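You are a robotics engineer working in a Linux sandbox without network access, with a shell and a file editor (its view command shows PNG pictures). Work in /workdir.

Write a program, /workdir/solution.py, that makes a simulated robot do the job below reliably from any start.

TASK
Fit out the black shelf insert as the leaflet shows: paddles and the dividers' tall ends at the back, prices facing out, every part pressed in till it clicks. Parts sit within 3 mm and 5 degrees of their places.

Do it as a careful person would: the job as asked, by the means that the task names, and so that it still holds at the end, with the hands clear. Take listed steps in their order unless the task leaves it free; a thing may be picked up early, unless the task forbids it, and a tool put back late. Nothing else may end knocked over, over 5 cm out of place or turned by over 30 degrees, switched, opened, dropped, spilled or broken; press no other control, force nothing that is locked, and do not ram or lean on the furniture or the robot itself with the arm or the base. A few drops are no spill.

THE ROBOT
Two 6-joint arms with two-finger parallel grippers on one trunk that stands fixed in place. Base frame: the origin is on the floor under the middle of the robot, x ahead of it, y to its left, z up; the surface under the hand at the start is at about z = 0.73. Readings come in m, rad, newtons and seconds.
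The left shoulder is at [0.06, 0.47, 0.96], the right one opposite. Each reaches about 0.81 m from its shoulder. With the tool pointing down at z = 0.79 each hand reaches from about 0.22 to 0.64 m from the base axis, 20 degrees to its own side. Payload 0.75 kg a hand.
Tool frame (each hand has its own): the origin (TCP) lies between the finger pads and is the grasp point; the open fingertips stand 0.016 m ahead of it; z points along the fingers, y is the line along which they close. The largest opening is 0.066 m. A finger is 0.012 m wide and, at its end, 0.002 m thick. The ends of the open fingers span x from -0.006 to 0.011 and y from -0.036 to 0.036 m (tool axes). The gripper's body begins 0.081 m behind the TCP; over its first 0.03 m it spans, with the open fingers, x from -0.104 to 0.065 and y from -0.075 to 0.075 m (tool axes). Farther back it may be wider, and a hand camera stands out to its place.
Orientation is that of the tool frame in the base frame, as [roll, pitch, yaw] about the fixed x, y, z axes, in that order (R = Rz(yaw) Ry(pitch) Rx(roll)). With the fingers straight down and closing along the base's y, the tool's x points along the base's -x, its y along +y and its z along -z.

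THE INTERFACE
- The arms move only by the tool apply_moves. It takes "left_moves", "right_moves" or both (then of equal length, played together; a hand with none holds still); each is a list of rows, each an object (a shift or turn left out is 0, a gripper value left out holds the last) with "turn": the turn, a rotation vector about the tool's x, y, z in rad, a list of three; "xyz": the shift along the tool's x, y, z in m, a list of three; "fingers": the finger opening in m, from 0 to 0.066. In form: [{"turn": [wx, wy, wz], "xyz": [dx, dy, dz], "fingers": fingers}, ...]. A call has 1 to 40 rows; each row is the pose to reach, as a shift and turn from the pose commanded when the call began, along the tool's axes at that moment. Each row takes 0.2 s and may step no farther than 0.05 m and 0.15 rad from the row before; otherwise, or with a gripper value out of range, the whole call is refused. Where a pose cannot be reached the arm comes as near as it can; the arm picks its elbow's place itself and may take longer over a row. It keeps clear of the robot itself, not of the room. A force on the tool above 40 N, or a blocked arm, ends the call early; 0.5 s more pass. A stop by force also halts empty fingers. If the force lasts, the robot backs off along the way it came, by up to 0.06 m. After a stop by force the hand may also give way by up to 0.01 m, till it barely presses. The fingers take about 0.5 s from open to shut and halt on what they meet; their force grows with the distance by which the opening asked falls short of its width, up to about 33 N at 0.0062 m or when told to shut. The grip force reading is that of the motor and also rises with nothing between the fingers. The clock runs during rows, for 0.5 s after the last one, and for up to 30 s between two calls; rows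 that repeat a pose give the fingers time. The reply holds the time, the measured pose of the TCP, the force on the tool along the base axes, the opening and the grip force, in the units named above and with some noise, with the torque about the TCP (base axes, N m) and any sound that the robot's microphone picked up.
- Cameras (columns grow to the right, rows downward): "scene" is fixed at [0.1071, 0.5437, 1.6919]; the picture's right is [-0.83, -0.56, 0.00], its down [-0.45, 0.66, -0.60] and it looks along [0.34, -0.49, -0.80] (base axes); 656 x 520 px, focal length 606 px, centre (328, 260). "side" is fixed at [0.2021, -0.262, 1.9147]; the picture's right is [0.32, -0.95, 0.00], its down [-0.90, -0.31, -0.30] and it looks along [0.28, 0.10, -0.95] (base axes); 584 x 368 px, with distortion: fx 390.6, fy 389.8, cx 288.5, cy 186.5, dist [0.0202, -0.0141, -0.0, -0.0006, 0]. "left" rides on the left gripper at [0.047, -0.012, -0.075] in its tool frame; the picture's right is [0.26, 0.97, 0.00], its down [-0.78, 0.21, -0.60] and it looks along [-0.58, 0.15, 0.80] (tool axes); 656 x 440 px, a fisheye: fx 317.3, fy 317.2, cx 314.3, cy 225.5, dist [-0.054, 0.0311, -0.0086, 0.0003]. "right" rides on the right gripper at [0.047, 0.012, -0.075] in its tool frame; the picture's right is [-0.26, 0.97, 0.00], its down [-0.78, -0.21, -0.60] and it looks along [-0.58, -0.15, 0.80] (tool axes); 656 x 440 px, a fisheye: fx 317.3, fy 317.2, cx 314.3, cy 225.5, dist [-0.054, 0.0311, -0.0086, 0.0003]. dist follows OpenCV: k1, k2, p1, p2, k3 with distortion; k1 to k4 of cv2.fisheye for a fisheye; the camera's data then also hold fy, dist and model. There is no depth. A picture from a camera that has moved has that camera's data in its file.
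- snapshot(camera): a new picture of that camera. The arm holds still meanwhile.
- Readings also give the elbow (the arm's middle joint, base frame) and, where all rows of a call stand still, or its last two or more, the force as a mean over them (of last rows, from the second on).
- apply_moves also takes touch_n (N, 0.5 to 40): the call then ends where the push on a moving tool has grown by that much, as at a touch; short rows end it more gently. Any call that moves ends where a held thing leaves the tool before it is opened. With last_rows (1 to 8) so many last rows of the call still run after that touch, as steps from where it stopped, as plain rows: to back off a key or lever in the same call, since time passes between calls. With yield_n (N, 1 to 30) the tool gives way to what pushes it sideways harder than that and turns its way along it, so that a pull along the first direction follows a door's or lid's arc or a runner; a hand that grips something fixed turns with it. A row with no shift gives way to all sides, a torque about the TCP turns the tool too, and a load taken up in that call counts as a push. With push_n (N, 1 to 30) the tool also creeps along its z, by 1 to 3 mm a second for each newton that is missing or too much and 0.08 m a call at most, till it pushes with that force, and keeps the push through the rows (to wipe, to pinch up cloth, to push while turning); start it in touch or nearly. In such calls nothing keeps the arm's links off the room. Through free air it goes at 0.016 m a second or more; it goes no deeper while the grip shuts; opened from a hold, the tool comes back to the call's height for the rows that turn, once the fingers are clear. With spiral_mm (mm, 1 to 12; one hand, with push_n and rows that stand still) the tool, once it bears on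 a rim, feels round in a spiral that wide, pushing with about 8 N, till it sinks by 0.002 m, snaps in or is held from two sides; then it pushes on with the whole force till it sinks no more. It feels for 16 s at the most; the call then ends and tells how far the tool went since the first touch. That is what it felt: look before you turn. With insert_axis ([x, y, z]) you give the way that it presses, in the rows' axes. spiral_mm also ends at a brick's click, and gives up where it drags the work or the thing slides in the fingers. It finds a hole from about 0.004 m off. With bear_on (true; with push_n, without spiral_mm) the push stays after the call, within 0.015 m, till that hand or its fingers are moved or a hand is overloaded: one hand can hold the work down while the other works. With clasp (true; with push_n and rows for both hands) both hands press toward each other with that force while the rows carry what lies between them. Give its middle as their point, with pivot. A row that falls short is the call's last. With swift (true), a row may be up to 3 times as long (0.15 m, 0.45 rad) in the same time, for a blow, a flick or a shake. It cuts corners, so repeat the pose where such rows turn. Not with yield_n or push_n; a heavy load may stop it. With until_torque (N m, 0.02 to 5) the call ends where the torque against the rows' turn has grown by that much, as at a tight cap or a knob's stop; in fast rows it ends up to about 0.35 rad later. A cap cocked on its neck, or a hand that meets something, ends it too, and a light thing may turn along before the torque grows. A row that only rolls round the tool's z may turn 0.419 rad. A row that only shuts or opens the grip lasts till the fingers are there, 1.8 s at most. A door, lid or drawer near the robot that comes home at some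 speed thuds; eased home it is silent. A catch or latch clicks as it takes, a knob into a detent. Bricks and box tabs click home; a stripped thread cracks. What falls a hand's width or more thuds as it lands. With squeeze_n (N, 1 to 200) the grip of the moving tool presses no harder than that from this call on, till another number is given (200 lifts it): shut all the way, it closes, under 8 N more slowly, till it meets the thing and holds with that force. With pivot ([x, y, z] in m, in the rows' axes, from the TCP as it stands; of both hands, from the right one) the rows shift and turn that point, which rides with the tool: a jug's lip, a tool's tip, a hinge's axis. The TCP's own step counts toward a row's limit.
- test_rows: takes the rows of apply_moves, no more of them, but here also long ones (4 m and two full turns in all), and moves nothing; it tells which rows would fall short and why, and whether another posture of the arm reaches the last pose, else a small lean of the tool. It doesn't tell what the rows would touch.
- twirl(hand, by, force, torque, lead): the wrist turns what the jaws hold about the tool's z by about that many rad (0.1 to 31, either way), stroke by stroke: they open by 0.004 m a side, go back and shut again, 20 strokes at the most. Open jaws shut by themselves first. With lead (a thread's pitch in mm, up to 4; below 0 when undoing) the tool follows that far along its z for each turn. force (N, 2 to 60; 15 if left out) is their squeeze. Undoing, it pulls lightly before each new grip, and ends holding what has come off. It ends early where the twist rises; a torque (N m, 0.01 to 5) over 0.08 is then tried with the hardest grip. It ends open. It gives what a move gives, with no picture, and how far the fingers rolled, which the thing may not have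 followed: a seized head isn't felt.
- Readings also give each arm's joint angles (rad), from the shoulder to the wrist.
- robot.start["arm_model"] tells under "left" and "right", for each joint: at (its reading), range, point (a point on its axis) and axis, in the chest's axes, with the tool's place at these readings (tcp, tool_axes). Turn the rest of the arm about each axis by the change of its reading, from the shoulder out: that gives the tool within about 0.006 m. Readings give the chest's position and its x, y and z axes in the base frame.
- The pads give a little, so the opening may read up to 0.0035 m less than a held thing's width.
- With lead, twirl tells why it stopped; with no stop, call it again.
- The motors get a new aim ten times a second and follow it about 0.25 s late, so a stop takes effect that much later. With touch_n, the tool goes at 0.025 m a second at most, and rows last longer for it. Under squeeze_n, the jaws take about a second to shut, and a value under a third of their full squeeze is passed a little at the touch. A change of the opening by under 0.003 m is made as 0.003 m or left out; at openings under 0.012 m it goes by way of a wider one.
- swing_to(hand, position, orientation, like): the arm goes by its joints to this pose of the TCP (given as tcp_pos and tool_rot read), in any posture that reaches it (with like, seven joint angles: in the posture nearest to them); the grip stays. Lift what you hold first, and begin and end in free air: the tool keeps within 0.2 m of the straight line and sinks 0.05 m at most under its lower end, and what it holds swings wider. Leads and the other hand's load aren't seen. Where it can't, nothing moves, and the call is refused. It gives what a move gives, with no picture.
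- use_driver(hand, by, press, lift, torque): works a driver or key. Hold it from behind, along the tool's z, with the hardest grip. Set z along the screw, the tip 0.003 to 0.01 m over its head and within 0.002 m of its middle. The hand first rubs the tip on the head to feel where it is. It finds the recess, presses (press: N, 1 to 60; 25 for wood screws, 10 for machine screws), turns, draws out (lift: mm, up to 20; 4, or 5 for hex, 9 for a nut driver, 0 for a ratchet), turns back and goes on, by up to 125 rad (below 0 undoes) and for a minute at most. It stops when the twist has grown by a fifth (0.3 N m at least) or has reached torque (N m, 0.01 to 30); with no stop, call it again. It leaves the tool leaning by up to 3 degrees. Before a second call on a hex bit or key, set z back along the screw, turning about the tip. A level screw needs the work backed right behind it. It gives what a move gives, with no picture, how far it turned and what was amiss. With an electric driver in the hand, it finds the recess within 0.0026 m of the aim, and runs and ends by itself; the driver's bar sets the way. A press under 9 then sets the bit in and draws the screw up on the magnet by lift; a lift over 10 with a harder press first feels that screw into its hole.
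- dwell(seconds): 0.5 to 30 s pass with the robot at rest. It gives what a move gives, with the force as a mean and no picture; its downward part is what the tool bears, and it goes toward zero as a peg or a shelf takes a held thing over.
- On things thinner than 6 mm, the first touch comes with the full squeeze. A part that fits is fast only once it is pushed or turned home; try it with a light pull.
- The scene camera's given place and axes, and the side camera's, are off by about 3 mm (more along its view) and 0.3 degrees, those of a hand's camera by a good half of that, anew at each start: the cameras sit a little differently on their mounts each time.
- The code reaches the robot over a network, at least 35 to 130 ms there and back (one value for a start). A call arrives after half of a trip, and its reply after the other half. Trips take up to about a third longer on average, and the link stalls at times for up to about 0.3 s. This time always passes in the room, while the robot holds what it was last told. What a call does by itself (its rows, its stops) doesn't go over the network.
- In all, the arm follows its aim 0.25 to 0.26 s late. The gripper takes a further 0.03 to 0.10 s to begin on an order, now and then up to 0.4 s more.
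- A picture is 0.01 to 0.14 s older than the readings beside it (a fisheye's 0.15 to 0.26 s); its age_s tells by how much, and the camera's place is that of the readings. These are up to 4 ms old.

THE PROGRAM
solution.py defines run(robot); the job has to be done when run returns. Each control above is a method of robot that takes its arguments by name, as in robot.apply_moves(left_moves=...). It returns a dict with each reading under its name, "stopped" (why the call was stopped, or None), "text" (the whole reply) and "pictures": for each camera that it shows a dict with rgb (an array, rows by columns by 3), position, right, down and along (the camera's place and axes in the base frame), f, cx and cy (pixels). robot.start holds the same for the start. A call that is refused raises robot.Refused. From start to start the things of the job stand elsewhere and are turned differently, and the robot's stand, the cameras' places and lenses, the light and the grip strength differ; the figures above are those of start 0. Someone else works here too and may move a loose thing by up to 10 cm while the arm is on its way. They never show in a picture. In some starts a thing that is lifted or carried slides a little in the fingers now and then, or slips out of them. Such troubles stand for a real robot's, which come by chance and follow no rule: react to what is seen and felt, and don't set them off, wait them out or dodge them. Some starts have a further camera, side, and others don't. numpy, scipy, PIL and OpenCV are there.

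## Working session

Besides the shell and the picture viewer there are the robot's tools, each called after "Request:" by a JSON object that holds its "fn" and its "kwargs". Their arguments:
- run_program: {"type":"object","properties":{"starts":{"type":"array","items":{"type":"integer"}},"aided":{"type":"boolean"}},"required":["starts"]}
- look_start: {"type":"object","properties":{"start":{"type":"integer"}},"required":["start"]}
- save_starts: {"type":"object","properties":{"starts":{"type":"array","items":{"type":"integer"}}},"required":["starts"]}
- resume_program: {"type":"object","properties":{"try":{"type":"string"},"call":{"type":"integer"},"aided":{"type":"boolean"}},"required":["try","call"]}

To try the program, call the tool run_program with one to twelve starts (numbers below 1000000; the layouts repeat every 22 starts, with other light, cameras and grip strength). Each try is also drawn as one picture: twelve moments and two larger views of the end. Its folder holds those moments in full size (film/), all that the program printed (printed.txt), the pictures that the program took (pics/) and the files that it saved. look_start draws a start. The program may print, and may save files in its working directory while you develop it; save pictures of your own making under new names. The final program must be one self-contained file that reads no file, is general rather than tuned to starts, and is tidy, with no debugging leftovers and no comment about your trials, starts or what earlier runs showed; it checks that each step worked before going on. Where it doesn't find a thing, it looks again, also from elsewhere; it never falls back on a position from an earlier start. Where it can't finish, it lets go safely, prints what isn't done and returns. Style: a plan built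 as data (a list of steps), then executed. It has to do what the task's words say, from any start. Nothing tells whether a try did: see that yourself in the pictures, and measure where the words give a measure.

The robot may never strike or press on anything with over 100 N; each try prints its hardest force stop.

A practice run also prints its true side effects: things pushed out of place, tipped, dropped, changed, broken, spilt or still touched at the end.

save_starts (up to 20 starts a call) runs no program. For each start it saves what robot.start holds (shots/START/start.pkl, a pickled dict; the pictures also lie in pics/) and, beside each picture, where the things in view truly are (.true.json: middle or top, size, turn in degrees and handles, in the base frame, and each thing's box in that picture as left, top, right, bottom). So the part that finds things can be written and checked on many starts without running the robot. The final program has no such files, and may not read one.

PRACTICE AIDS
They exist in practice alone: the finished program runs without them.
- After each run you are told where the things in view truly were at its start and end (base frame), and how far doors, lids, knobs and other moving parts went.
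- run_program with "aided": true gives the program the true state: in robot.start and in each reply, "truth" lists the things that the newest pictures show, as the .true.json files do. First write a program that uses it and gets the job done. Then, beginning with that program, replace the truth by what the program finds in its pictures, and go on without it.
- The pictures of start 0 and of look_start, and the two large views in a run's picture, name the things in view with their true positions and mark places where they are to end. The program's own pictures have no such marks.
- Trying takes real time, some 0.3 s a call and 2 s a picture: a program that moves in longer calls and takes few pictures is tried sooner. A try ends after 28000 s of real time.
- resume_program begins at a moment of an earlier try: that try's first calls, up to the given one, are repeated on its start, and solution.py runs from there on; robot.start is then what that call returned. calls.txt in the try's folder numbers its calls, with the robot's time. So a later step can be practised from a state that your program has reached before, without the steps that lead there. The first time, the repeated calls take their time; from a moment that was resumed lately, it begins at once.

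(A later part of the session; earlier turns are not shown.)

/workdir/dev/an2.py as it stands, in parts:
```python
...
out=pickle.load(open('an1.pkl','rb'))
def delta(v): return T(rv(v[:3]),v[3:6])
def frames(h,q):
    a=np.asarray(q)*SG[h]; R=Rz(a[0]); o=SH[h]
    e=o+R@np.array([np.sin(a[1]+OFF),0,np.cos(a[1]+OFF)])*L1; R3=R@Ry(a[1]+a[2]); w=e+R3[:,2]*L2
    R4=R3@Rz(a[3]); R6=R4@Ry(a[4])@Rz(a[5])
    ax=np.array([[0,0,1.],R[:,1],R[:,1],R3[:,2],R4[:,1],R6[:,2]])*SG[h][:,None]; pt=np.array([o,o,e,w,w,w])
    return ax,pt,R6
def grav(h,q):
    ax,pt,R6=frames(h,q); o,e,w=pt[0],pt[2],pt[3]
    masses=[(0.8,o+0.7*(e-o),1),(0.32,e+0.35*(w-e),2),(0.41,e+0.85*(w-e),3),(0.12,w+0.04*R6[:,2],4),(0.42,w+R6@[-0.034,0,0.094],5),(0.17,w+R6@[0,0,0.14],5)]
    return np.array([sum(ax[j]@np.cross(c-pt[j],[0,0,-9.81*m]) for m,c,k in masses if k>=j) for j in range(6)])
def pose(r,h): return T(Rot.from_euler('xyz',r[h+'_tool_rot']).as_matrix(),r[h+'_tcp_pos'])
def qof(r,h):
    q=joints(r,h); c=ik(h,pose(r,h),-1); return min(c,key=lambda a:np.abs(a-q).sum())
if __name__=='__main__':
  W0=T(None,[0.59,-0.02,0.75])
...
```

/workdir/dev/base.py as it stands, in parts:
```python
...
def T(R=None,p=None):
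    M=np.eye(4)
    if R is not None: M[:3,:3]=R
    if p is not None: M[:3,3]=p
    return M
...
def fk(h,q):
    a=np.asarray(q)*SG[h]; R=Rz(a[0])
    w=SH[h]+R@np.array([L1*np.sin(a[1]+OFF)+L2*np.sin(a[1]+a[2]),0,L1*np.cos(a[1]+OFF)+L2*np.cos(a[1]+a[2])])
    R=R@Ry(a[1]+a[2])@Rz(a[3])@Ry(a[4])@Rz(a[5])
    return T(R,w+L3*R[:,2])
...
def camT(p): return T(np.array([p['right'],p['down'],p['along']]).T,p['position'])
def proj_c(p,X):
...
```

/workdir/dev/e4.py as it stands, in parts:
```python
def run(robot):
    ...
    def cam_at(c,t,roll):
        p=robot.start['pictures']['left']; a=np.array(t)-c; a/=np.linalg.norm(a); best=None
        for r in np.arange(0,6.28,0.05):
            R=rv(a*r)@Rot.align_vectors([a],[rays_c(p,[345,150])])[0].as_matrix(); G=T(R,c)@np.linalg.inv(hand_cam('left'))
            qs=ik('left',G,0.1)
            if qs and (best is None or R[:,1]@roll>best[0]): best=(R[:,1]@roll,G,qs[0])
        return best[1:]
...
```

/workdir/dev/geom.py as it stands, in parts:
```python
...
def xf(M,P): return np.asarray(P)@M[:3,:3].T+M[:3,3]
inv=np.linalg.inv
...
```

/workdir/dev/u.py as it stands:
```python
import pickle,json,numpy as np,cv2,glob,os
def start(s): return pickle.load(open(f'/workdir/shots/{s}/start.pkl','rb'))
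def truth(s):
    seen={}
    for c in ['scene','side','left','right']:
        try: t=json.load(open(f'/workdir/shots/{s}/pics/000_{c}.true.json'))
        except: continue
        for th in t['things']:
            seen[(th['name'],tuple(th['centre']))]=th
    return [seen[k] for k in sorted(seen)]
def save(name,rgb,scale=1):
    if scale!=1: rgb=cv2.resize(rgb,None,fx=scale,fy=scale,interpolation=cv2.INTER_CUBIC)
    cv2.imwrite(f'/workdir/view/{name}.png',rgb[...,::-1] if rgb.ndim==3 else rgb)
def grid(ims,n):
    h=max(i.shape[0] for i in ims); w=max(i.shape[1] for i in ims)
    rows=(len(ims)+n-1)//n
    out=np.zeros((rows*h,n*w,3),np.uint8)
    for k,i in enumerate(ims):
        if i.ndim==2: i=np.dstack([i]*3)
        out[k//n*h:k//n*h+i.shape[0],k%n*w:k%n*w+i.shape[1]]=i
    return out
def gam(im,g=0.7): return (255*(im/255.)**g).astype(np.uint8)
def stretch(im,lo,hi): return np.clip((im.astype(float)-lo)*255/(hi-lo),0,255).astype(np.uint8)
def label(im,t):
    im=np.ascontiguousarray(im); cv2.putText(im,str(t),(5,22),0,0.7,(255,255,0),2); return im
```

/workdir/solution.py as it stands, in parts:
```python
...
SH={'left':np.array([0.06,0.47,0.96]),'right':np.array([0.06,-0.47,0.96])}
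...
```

View /workdir/view/a.png

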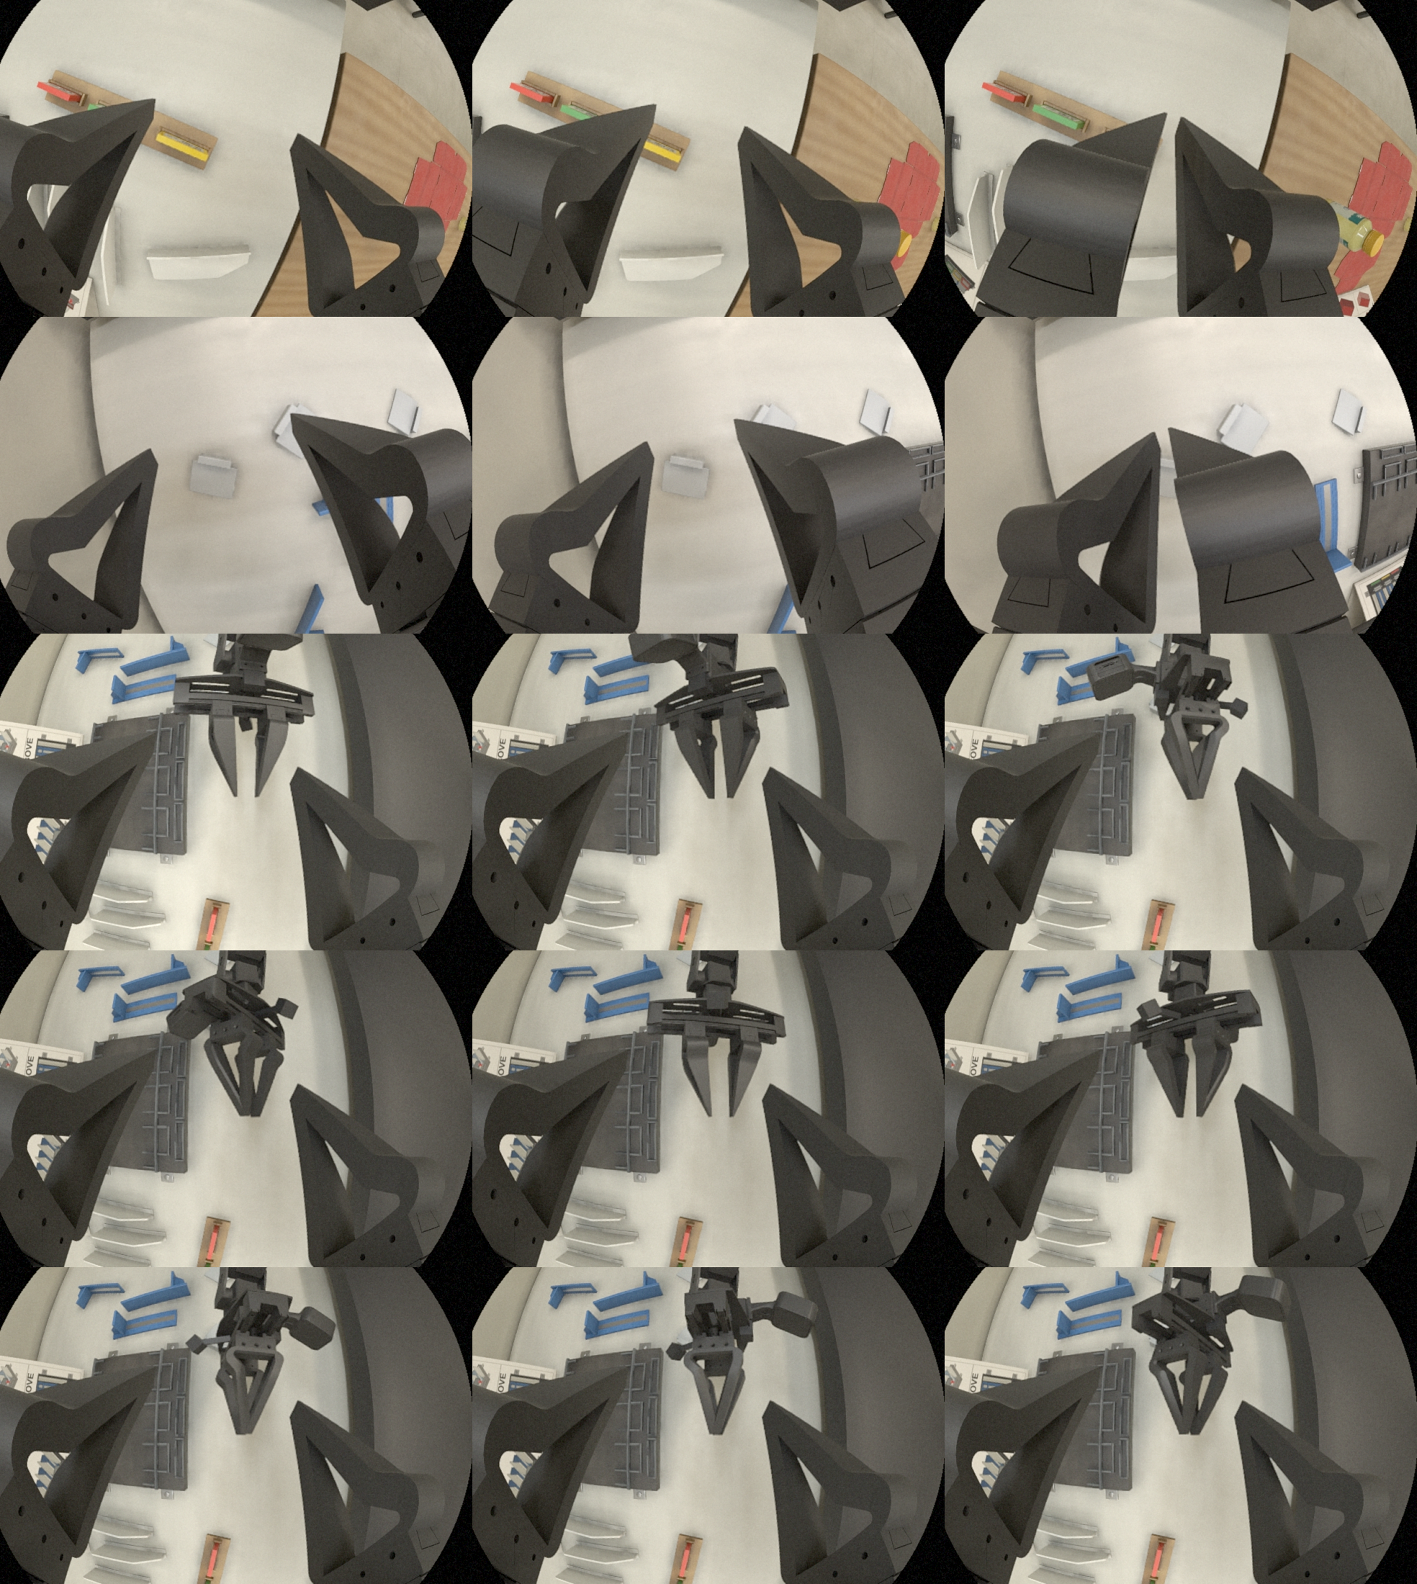

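```bash
cd /workdir/dev; cat > g1.py <<'E'
from an2 import *
L=pickle.load(open('grip.pkl','rb'))
CAL={'left':(np.array([6,1,3,-19,-4,39])/1e3,np.array([-1.3,0.6,0.1,1.1,-1.4,0.9])/1e3,np.array([0.3,1.4,0,-0.7,0.7,1.3])/1e3),'right':(np.array([0,7,-8,-3,15,-46])/1e3,np.array([-3.4,0.1,-0.3,2.5,0.2,-1.8])/1e3,np.array([-3,-1.2,-0.1,-0.7,-0.4,1.3])/1e3)}
W0=T(None,[0.59,-0.02,0.75])
def tool(r,h): return W0@inv(delta(CAL[h][2]))@inv(W0)@fk(h,qof(r,h)+CAL[h][0])
def view(i,h):
    t,c,r=L[i]; p=r['pictures'][c]; R=r['read']; C=tool(R,c)@inv(pose(R,c))@camT(p)@delta(CAL[c][1])
    return p,inv(C)@tool(R,h),R[h+'_finger_gap']
if __name__=='__main__':
    ims=[]
    for i,ax in((22,1),(18,0),(26,0)):
        p,M,_=view(i,'right'); print(inv(M)[:3,3])
        zs=np.arange(-0.21,0.03,0.0003); us=np.arange(-0.12,0.09,0.0003) if ax==0 else np.arange(-0.1,0.02,0.0003); Z,U=np.meshgrid(zs,us,indexing='ij'); X=np.zeros(Z.shape+(3,)); X[...,2]=Z; X[...,ax]=U
        uv=proj_c(p,xf(M,X)).astype(np.float32); im=cv2.remap(gam(p['rgb'],0.6),uv[...,0],uv[...,1],cv2.INTER_CUBIC)
        for z in np.arange(-0.2,0.03,0.02): k=np.abs(zs-z).argmin(); im[k,::6]=(255,0,0); cv2.putText(im,str(round(z*1000)),(0,k),0,0.4,(255,255,0))
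        for u in np.arange(us[0],us[-1],0.02): k=np.abs(us-u).argmin(); im[::6,k]=(255,0,0); cv2.putText(im,str(round(u*1000)),(k,795),0,0.4,(255,255,0))
        ims.append(im)
    save('a',np.hstack(ims))
E
python3 g1.py
```

```text
[0.2173 0.0579 0.0283]
[-0.0568  0.2174  0.029 ]
[ 0.0581 -0.217   0.0282]
```

View /workdir/view/a.png

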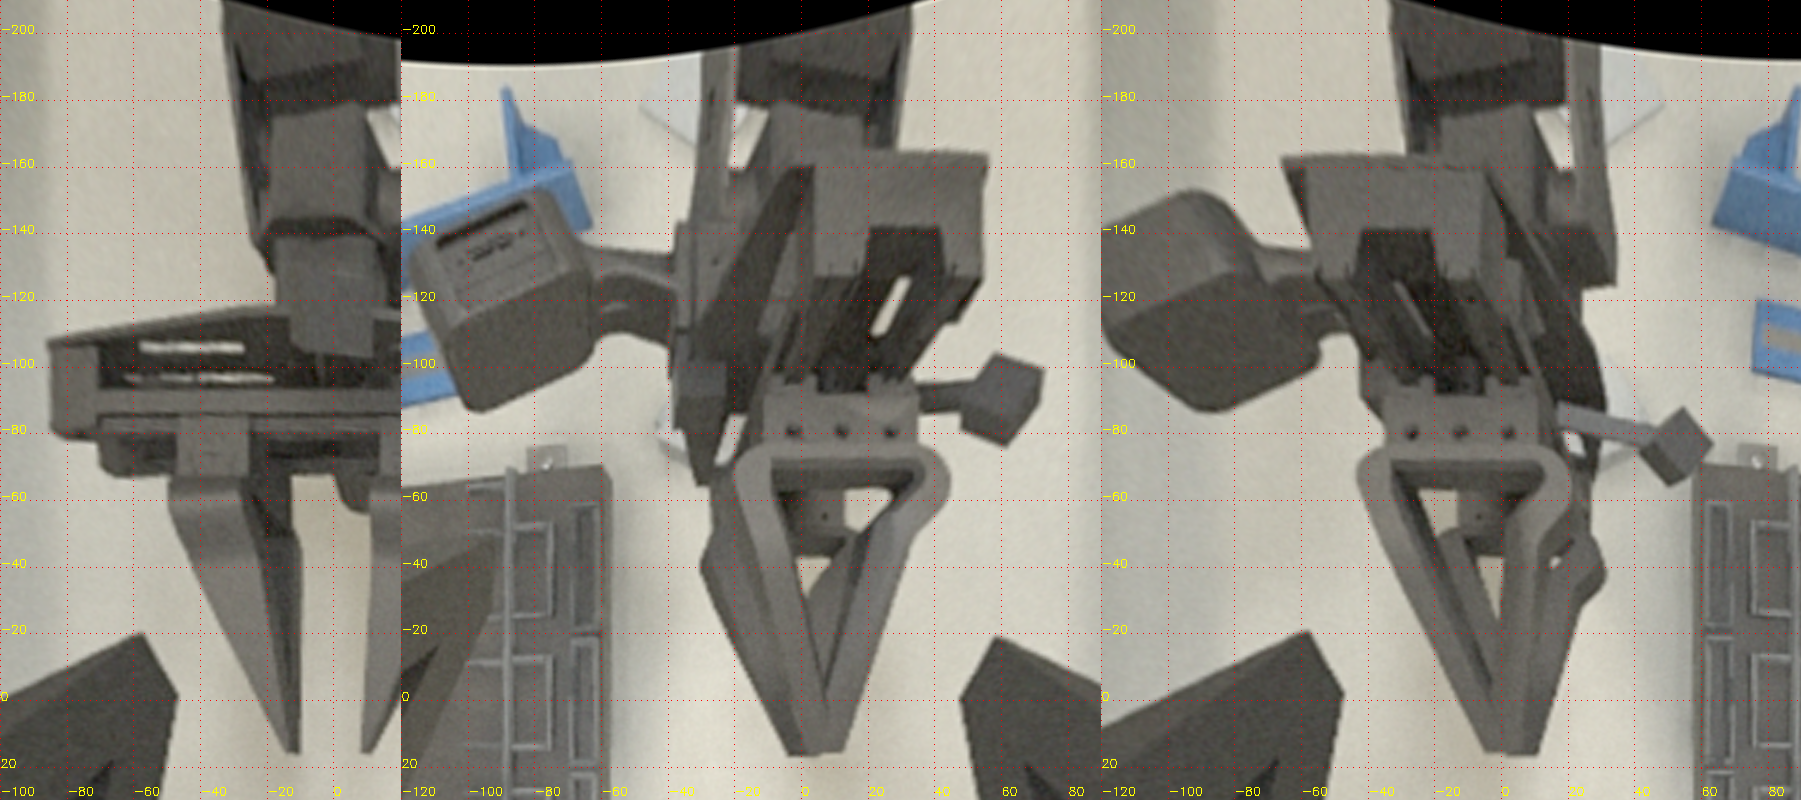

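```bash
cd /workdir/dev; cat > g2.py <<'E'
from g1 import *
xs=np.arange(-115,80)/1e3; ys=np.arange(-95,96)/1e3
views=[view(i,'right') for i in range(14,29)]
g=[v[0]['rgb'].astype(float).mean(2) for v in views]
bg=np.percentile(g,90,axis=0); thr=np.maximum(0.5*(bg+55),95)
X,Y=np.meshgrid(xs,ys,indexing='ij'); ims=[]
for z in(15,12,8,0,-10,-20,-30,-40,-50,-58,-65,-72,-80,-88,-100,-115,-135,-160):
    Pt=np.stack([X,Y,np.full_like(X,z/1e3)],-1); occ=np.ones(X.shape,bool)
    for (p,M,_),im in zip(views,g):
        uv=proj_c(p,xf(M,Pt)).astype(np.float32); occ&=cv2.remap((im-thr).astype(np.float32),uv[...,0],uv[...,1],cv2.INTER_LINEAR,borderValue=-1)<0
    o=[]
    for s in(-1,1):
        m=occ&(Y*s>0)
        if m.any(): o.append([int(round(v*1e3)) for v in(X[m].min(),X[m].max(),np.abs(Y[m]).min(),np.abs(Y[m]).max())])
    print(z,o); im=np.dstack([occ*255]*3).astype(np.uint8); im[15::20,::4]=(255,0,0); im[::4,15::20]=(255,0,0); ims.append(label(im,z))
save('a',grid(ims,6),1.2)
E
python3 g2.py
```

```text
15 [[-2, 8, 10, 12], [-1, 9, 11, 12]]
12 [[-3, 9, 11, 13], [-3, 9, 11, 14]]
8 [[-5, 10, 11, 16], [-4, 10, 11, 16]]
0 [[-8, 11, 11, 19], [-7, 12, 12, 20]]
-10 [[-13, 14, 12, 24], [-12, 15, 12, 25]]
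-20 [[-17, 16, 13, 29], [-16, 17, 13, 30]]
-30 [[-21, 18, 14, 33], [-20, 20, 14, 33]]
-40 [[-25, 22, 15, 35], [-24, 23, 14, 35]]
-50 [[-26, 27, 15, 36], [-26, 27, 14, 36]]
-58 [[-24, 26, 14, 37], [-24, 24, 14, 37]]
-65 [[-20, 24, 1, 37], [-23, 19, 1, 38]]
-72 [[-29, 24, 1, 70], [-28, 56, 1, 70]]
-80 [[-30, 26, 1, 75], [-31, 62, 1, 77]]
-88 [[-38, 27, 1, 76], [-38, 57, 1, 77]]
-100 [[-107, 28, 1, 72], [-109, 27, 1, 73]]
-115 [[-115, 19, 1, 45], [-114, 23, 1, 48]]
-135 [[-111, 23, 1, 23], [-110, 25, 1, 45]]
-160 [[-26, 27, 1, 26], [-79, 27, 1, 44]]
```

View /workdir/view/a.png

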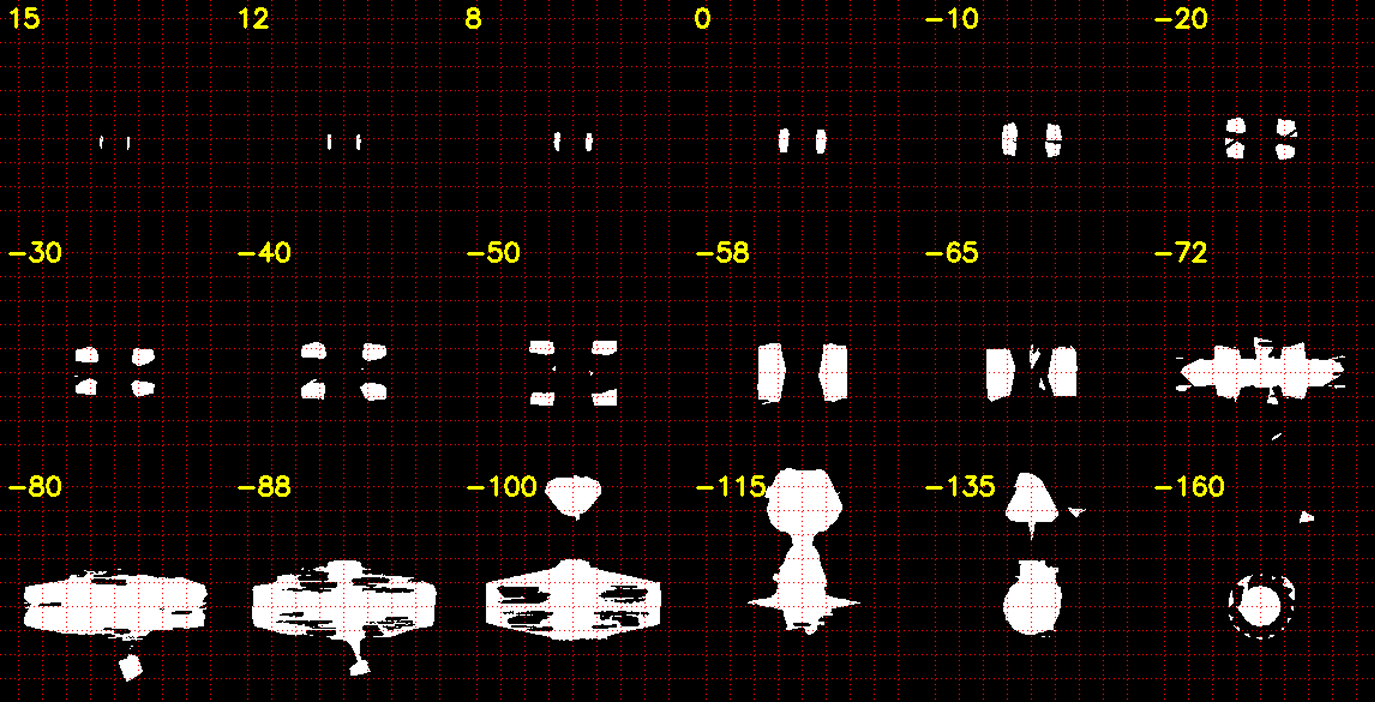

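```bash
cd /workdir/dev
cat > an3.py <<'E'
from an2 import *
def jac(h,q):
    ax,pt,R6=frames(h,q); p=fk(h,q)[:3,3]; return np.vstack([np.cross(ax,p-pt).T,ax.T])
for s in out:
  for h in SH:
    R=[r for r in out[s] if r['h']==h]; Q=np.array([qof(r['read'],h) for r in R]); Cm=np.array([r['cmd'] for r in R]); E=Q-Cm
    Tq=np.array([jac(h,q).T@np.r_[r['read'][h+'_ft_force'],r['read'][h+'_torque']] for q,r in zip(Q,R)]); G=np.array([grav(h,q) for q in Q])
    o=[]
    for j in range(6):
        A=np.c_[E[:,j],G[:,j]] if j else E[:,:1]; x=np.linalg.lstsq(A,Tq[:,j],rcond=None)[0]; o.append((x.round(2).tolist(),round(float(np.std(A@x-Tq[:,j])),3)))
    print(s,h,o)
    n=24; dr=np.sign(np.diff(Cm[:n],axis=0)); big=np.abs(np.diff(Cm[:n],axis=0))>0.1; o=[]
    for j in range(6):
        m=big[:,j]; g=G[1:n,j][m]; d=dr[m,j]; A=np.c_[d,g,d*np.abs(g)] if j in(1,2) else (np.c_[d,g] if j else d[:,None]); x=np.linalg.lstsq(A,E[1:n,j][m]*1e3,rcond=None)[0]; o.append((x.round(1).tolist(),round(float(np.std(A@x-E[1:n,j][m]*1e3)),1)))
    print('     hyst',o,G.max(0).round(1))
E
python3 an3.py
```

```text
1 left [([369.03], 1.531), ([74.8, -0.06], 1.271), ([324.42, -0.46], 1.31), ([27.55, -0.31], 0.396), ([-210.47, 4.38], 1.843), ([5.82, 0.06], 0.065)]
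     hyst [([-2.4], 0.9), ([-5.9, 3.6, -2.2], 1.5), ([-5.3, 2.0, -0.4], 2.4), ([-2.7, 8.8], 3.7), ([-3.8, 2.4], 2.7), ([-1.2, 11.3], 5.3)] [0.  9.3 3.7 0.5 0.6 0.1]
1 right [([39.05], 1.229), ([81.25, -0.16], 1.087), ([202.55, -0.35], 2.154), ([39.43, -0.07], 0.391), ([46.8, 0.49], 1.757), ([2.27, 0.0], 0.065)]
     hyst [([-2.5], 1.3), ([-12.8, 3.4, -0.9], 2.5), ([-20.7, 1.9, 4.9], 3.1), ([-0.2, 14.9], 5.6), ([-2.7, 13.5], 2.6), ([-5.3, -3.3], 6.8)] [0.  9.2 3.7 0.5 0.5 0.1]
2 left [([210.81], 1.411), ([68.81, -0.05], 1.296), ([301.98, -0.24], 1.516), ([-4.05, -0.01], 0.406), ([-349.09, 7.54], 1.57), ([-1.88, -0.16], 0.056)]
     hyst [([-2.1], 0.8), ([-7.6, 3.5, -1.5], 1.6), ([-4.5, 1.4, -0.6], 3.3), ([-1.9, 11.3], 5.7), ([-2.7, 10.1], 2.9), ([-1.7, 16.2], 4.6)] [0.  9.3 3.7 0.5 0.6 0.1]
2 right [([17.95], 1.208), ([82.96, -0.16], 1.484), ([330.83, -0.35], 1.348), ([47.49, -0.28], 0.454), ([1.1, 1.21], 1.982), ([7.14, -0.06], 0.065)]
     hyst [([-2.1], 0.8), ([-14.5, 3.2, -0.7], 2.2), ([-9.8, 2.0, 0.5], 3.2), ([-2.3, 16.8], 3.7), ([-4.4, 10.4], 3.2), ([-0.8, 15.3], 6.2)] [0.  9.2 3.7 0.5 0.5 0.1]
3 left [([189.47], 1.42), ([55.47, 0.04], 1.394), ([277.67, -0.28], 1.465), ([-3.14, 0.19], 0.423), ([-189.39, 5.52], 1.715), ([2.54, 0.12], 0.071)]
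     hyst [([-3.4], 1.1), ([-1.0, 3.5, -2.7], 2.2), ([-5.5, 2.1, -0.8], 3.3), ([-2.5, 10.4], 5.5), ([-5.8, 5.3], 4.4), ([-1.1, 4.6], 6.0)] [0.  9.3 3.7 0.5 0.6 0.1]
3 right [([2.21], 1.396), ([72.53, -0.14], 1.436), ([328.95, -0.42], 1.866), ([38.46, -0.26], 0.457), ([92.52, 0.34], 2.181), ([6.21, 0.14], 0.059)]
     hyst [([-3.3], 1.2), ([-13.9, 3.4, -1.0], 2.6), ([-11.3, 1.9, 1.2], 3.1), ([-1.8, 18.2], 4.5), ([-3.6, 7.5], 3.1), ([-2.9, 14.4], 3.4)] [0.  9.2 3.7 0.5 0.5 0.1]
```

```bash
cd /workdir; ls -la . dev runs shots | head -120
```

```text
.:
total 48
drwxr-xr-x  8 agent agent 4096 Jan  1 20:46 .
drwxr-xr-x 22 root  root  4096 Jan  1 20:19 ..
drwxr-xr-x  2 agent agent 4096 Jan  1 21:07 dev
drwxr-xr-x  2 agent agent 4096 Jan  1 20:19 pics
drwxr-xr-x 10 agent agent 4096 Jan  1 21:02 runs
drwxr-xr-x 28 agent agent 4096 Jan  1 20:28 shots
-rw-r--r--  1 agent agent 7310 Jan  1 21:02 solution.py
drwxr-xr-x  3 agent agent 4096 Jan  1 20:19 start0
drwxr-xr-x  2 agent agent 4096 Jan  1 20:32 view

dev:
total 294964
drwxr-xr-x 2 agent agent     4096 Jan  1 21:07 .
drwxr-xr-x 8 agent agent     4096 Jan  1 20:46 ..
-rw-r--r-- 1 agent agent   570052 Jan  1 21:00 an1.pkl
-rw-r--r-- 1 agent agent     1136 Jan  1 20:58 an1.py
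-rw-r--r-- 1 agent agent     2290 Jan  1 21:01 an2.py
-rw-r--r-- 1 agent agent     1035 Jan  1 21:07 an3.py
-rw-r--r-- 1 agent agent     4312 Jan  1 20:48 ba.py
-rw-r--r-- 1 agent agent     5984 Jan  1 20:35 base.py
-rw-r--r-- 1 agent agent 74611174 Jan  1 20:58 cal1.pkl
-rw-r--r-- 1 agent agent 74611002 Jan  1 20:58 cal2.pkl
-rw-r--r-- 1 agent agent 74611464 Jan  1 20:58 cal3.pkl
-rw-r--r-- 1 agent agent     1625 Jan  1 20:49 divider.pkl
-rw-r--r-- 1 agent agent      952 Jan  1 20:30 e1.py
-rw-r--r-- 1 agent agent      655 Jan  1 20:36 e2.py
-rw-r--r-- 1 agent agent     1088 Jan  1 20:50 e3.py
-rw-r--r-- 1 agent agent     1326 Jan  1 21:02 e4.py
-rw-r--r-- 1 agent agent     1388 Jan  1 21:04 g1.py
-rw-r--r-- 1 agent agent      948 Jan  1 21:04 g2.py
-rw-r--r-- 1 agent agent     1826 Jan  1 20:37 gen.py
-rw-r--r-- 1 agent agent     1088 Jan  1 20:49 gen2.py
-rw-r--r-- 1 agent agent 51432333 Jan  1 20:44 geo0.pkl
-rw-r--r-- 1 agent agent     3503 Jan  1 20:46 geom.py
-rw-r--r-- 1 agent agent 26050732 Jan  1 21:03 grip.pkl
-rw-r--r-- 1 agent agent     3291 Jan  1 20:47 ins.pkl
-rw-r--r-- 1 agent agent     3659 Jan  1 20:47 ins2.pkl
-rw-r--r-- 1 agent agent     3616 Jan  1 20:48 ins3.pkl
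-rw-r--r-- 1 agent agent     1621 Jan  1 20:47 m_ins.py
-rw-r--r-- 1 agent agent      600 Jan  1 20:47 m_ins2.py
-rw-r--r-- 1 agent agent     1825 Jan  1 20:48 m_ins3.py
-rw-r--r-- 1 agent agent     2783 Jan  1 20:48 m_parts.py
-rw-r--r-- 1 agent agent     1766 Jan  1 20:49 stop.pkl
-rw-r--r-- 1 agent agent      825 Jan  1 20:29 tab.py
-rw-r--r-- 1 agent agent      982 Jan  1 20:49 tag.pkl
-rw-r--r-- 1 agent agent     2050 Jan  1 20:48 track.pkl
-rw-r--r-- 1 agent agent     1195 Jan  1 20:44 u.py
-rw-r--r-- 1 agent agent     3269 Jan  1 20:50 views.py

runs:
total 40
drwxr-xr-x 10 agent agent 4096 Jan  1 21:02 .
drwxr-xr-x  8 agent agent 4096 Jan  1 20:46 ..
drwxr-xr-x  3 agent agent 4096 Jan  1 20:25 002_start1
drwxr-xr-x  4 agent agent 4096 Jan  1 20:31 004_start0
drwxr-xr-x  4 agent agent 4096 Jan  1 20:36 005_start0
drwxr-xr-x  4 agent agent 4096 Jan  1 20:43 006_start0
drwxr-xr-x  4 agent agent 4096 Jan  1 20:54 007_start1
drwxr-xr-x  4 agent agent 4096 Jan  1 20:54 007_start2
drwxr-xr-x  4 agent agent 4096 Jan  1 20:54 007_start3
drwxr-xr-x  4 agent agent 4096 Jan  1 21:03 008_start3

shots:
total 112
drwxr-xr-x 28 agent agent 4096 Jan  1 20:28 .
drwxr-xr-x  8 agent agent 4096 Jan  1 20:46 ..
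drwxr-xr-x  3 agent agent 4096 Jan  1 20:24 0
drwxr-xr-x  3 agent agent 4096 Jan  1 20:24 1
drwxr-xr-x  3 agent agent 4096 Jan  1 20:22 10
drwxr-xr-x  3 agent agent 4096 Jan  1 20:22 11
drwxr-xr-x  3 agent agent 4096 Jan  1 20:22 12
drwxr-xr-x  3 agent agent 4096 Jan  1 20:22 13
drwxr-xr-x  3 agent agent 4096 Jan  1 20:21 14
drwxr-xr-x  3 agent agent 4096 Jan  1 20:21 15
drwxr-xr-x  3 agent agent 4096 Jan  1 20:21 16
drwxr-xr-x  3 agent agent 4096 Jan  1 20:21 17
drwxr-xr-x  3 agent agent 4096 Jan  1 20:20 18
drwxr-xr-x  3 agent agent 4096 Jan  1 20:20 19
drwxr-xr-x  3 agent agent 4096 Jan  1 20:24 2
drwxr-xr-x  3 agent agent 4096 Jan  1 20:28 20
drwxr-xr-x  3 agent agent 4096 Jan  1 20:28 21
drwxr-xr-x  3 agent agent 4096 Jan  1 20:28 22
drwxr-xr-x  3 agent agent 4096 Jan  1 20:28 23
drwxr-xr-x  3 agent agent 4096 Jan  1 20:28 24
drwxr-xr-x  3 agent agent 4096 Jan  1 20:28 25
drwxr-xr-x  3 agent agent 4096 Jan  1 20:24 3
drwxr-xr-x  3 agent agent 4096 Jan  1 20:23 4
drwxr-xr-x  3 agent agent 4096 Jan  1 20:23 5
drwxr-xr-x  3 agent agent 4096 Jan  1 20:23 6
drwxr-xr-x  3 agent agent 4096 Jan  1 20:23 7
drwxr-xr-x  3 agent agent 4096 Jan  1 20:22 8
drwxr-xr-x  3 agent agent 4096 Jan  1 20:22 9
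```

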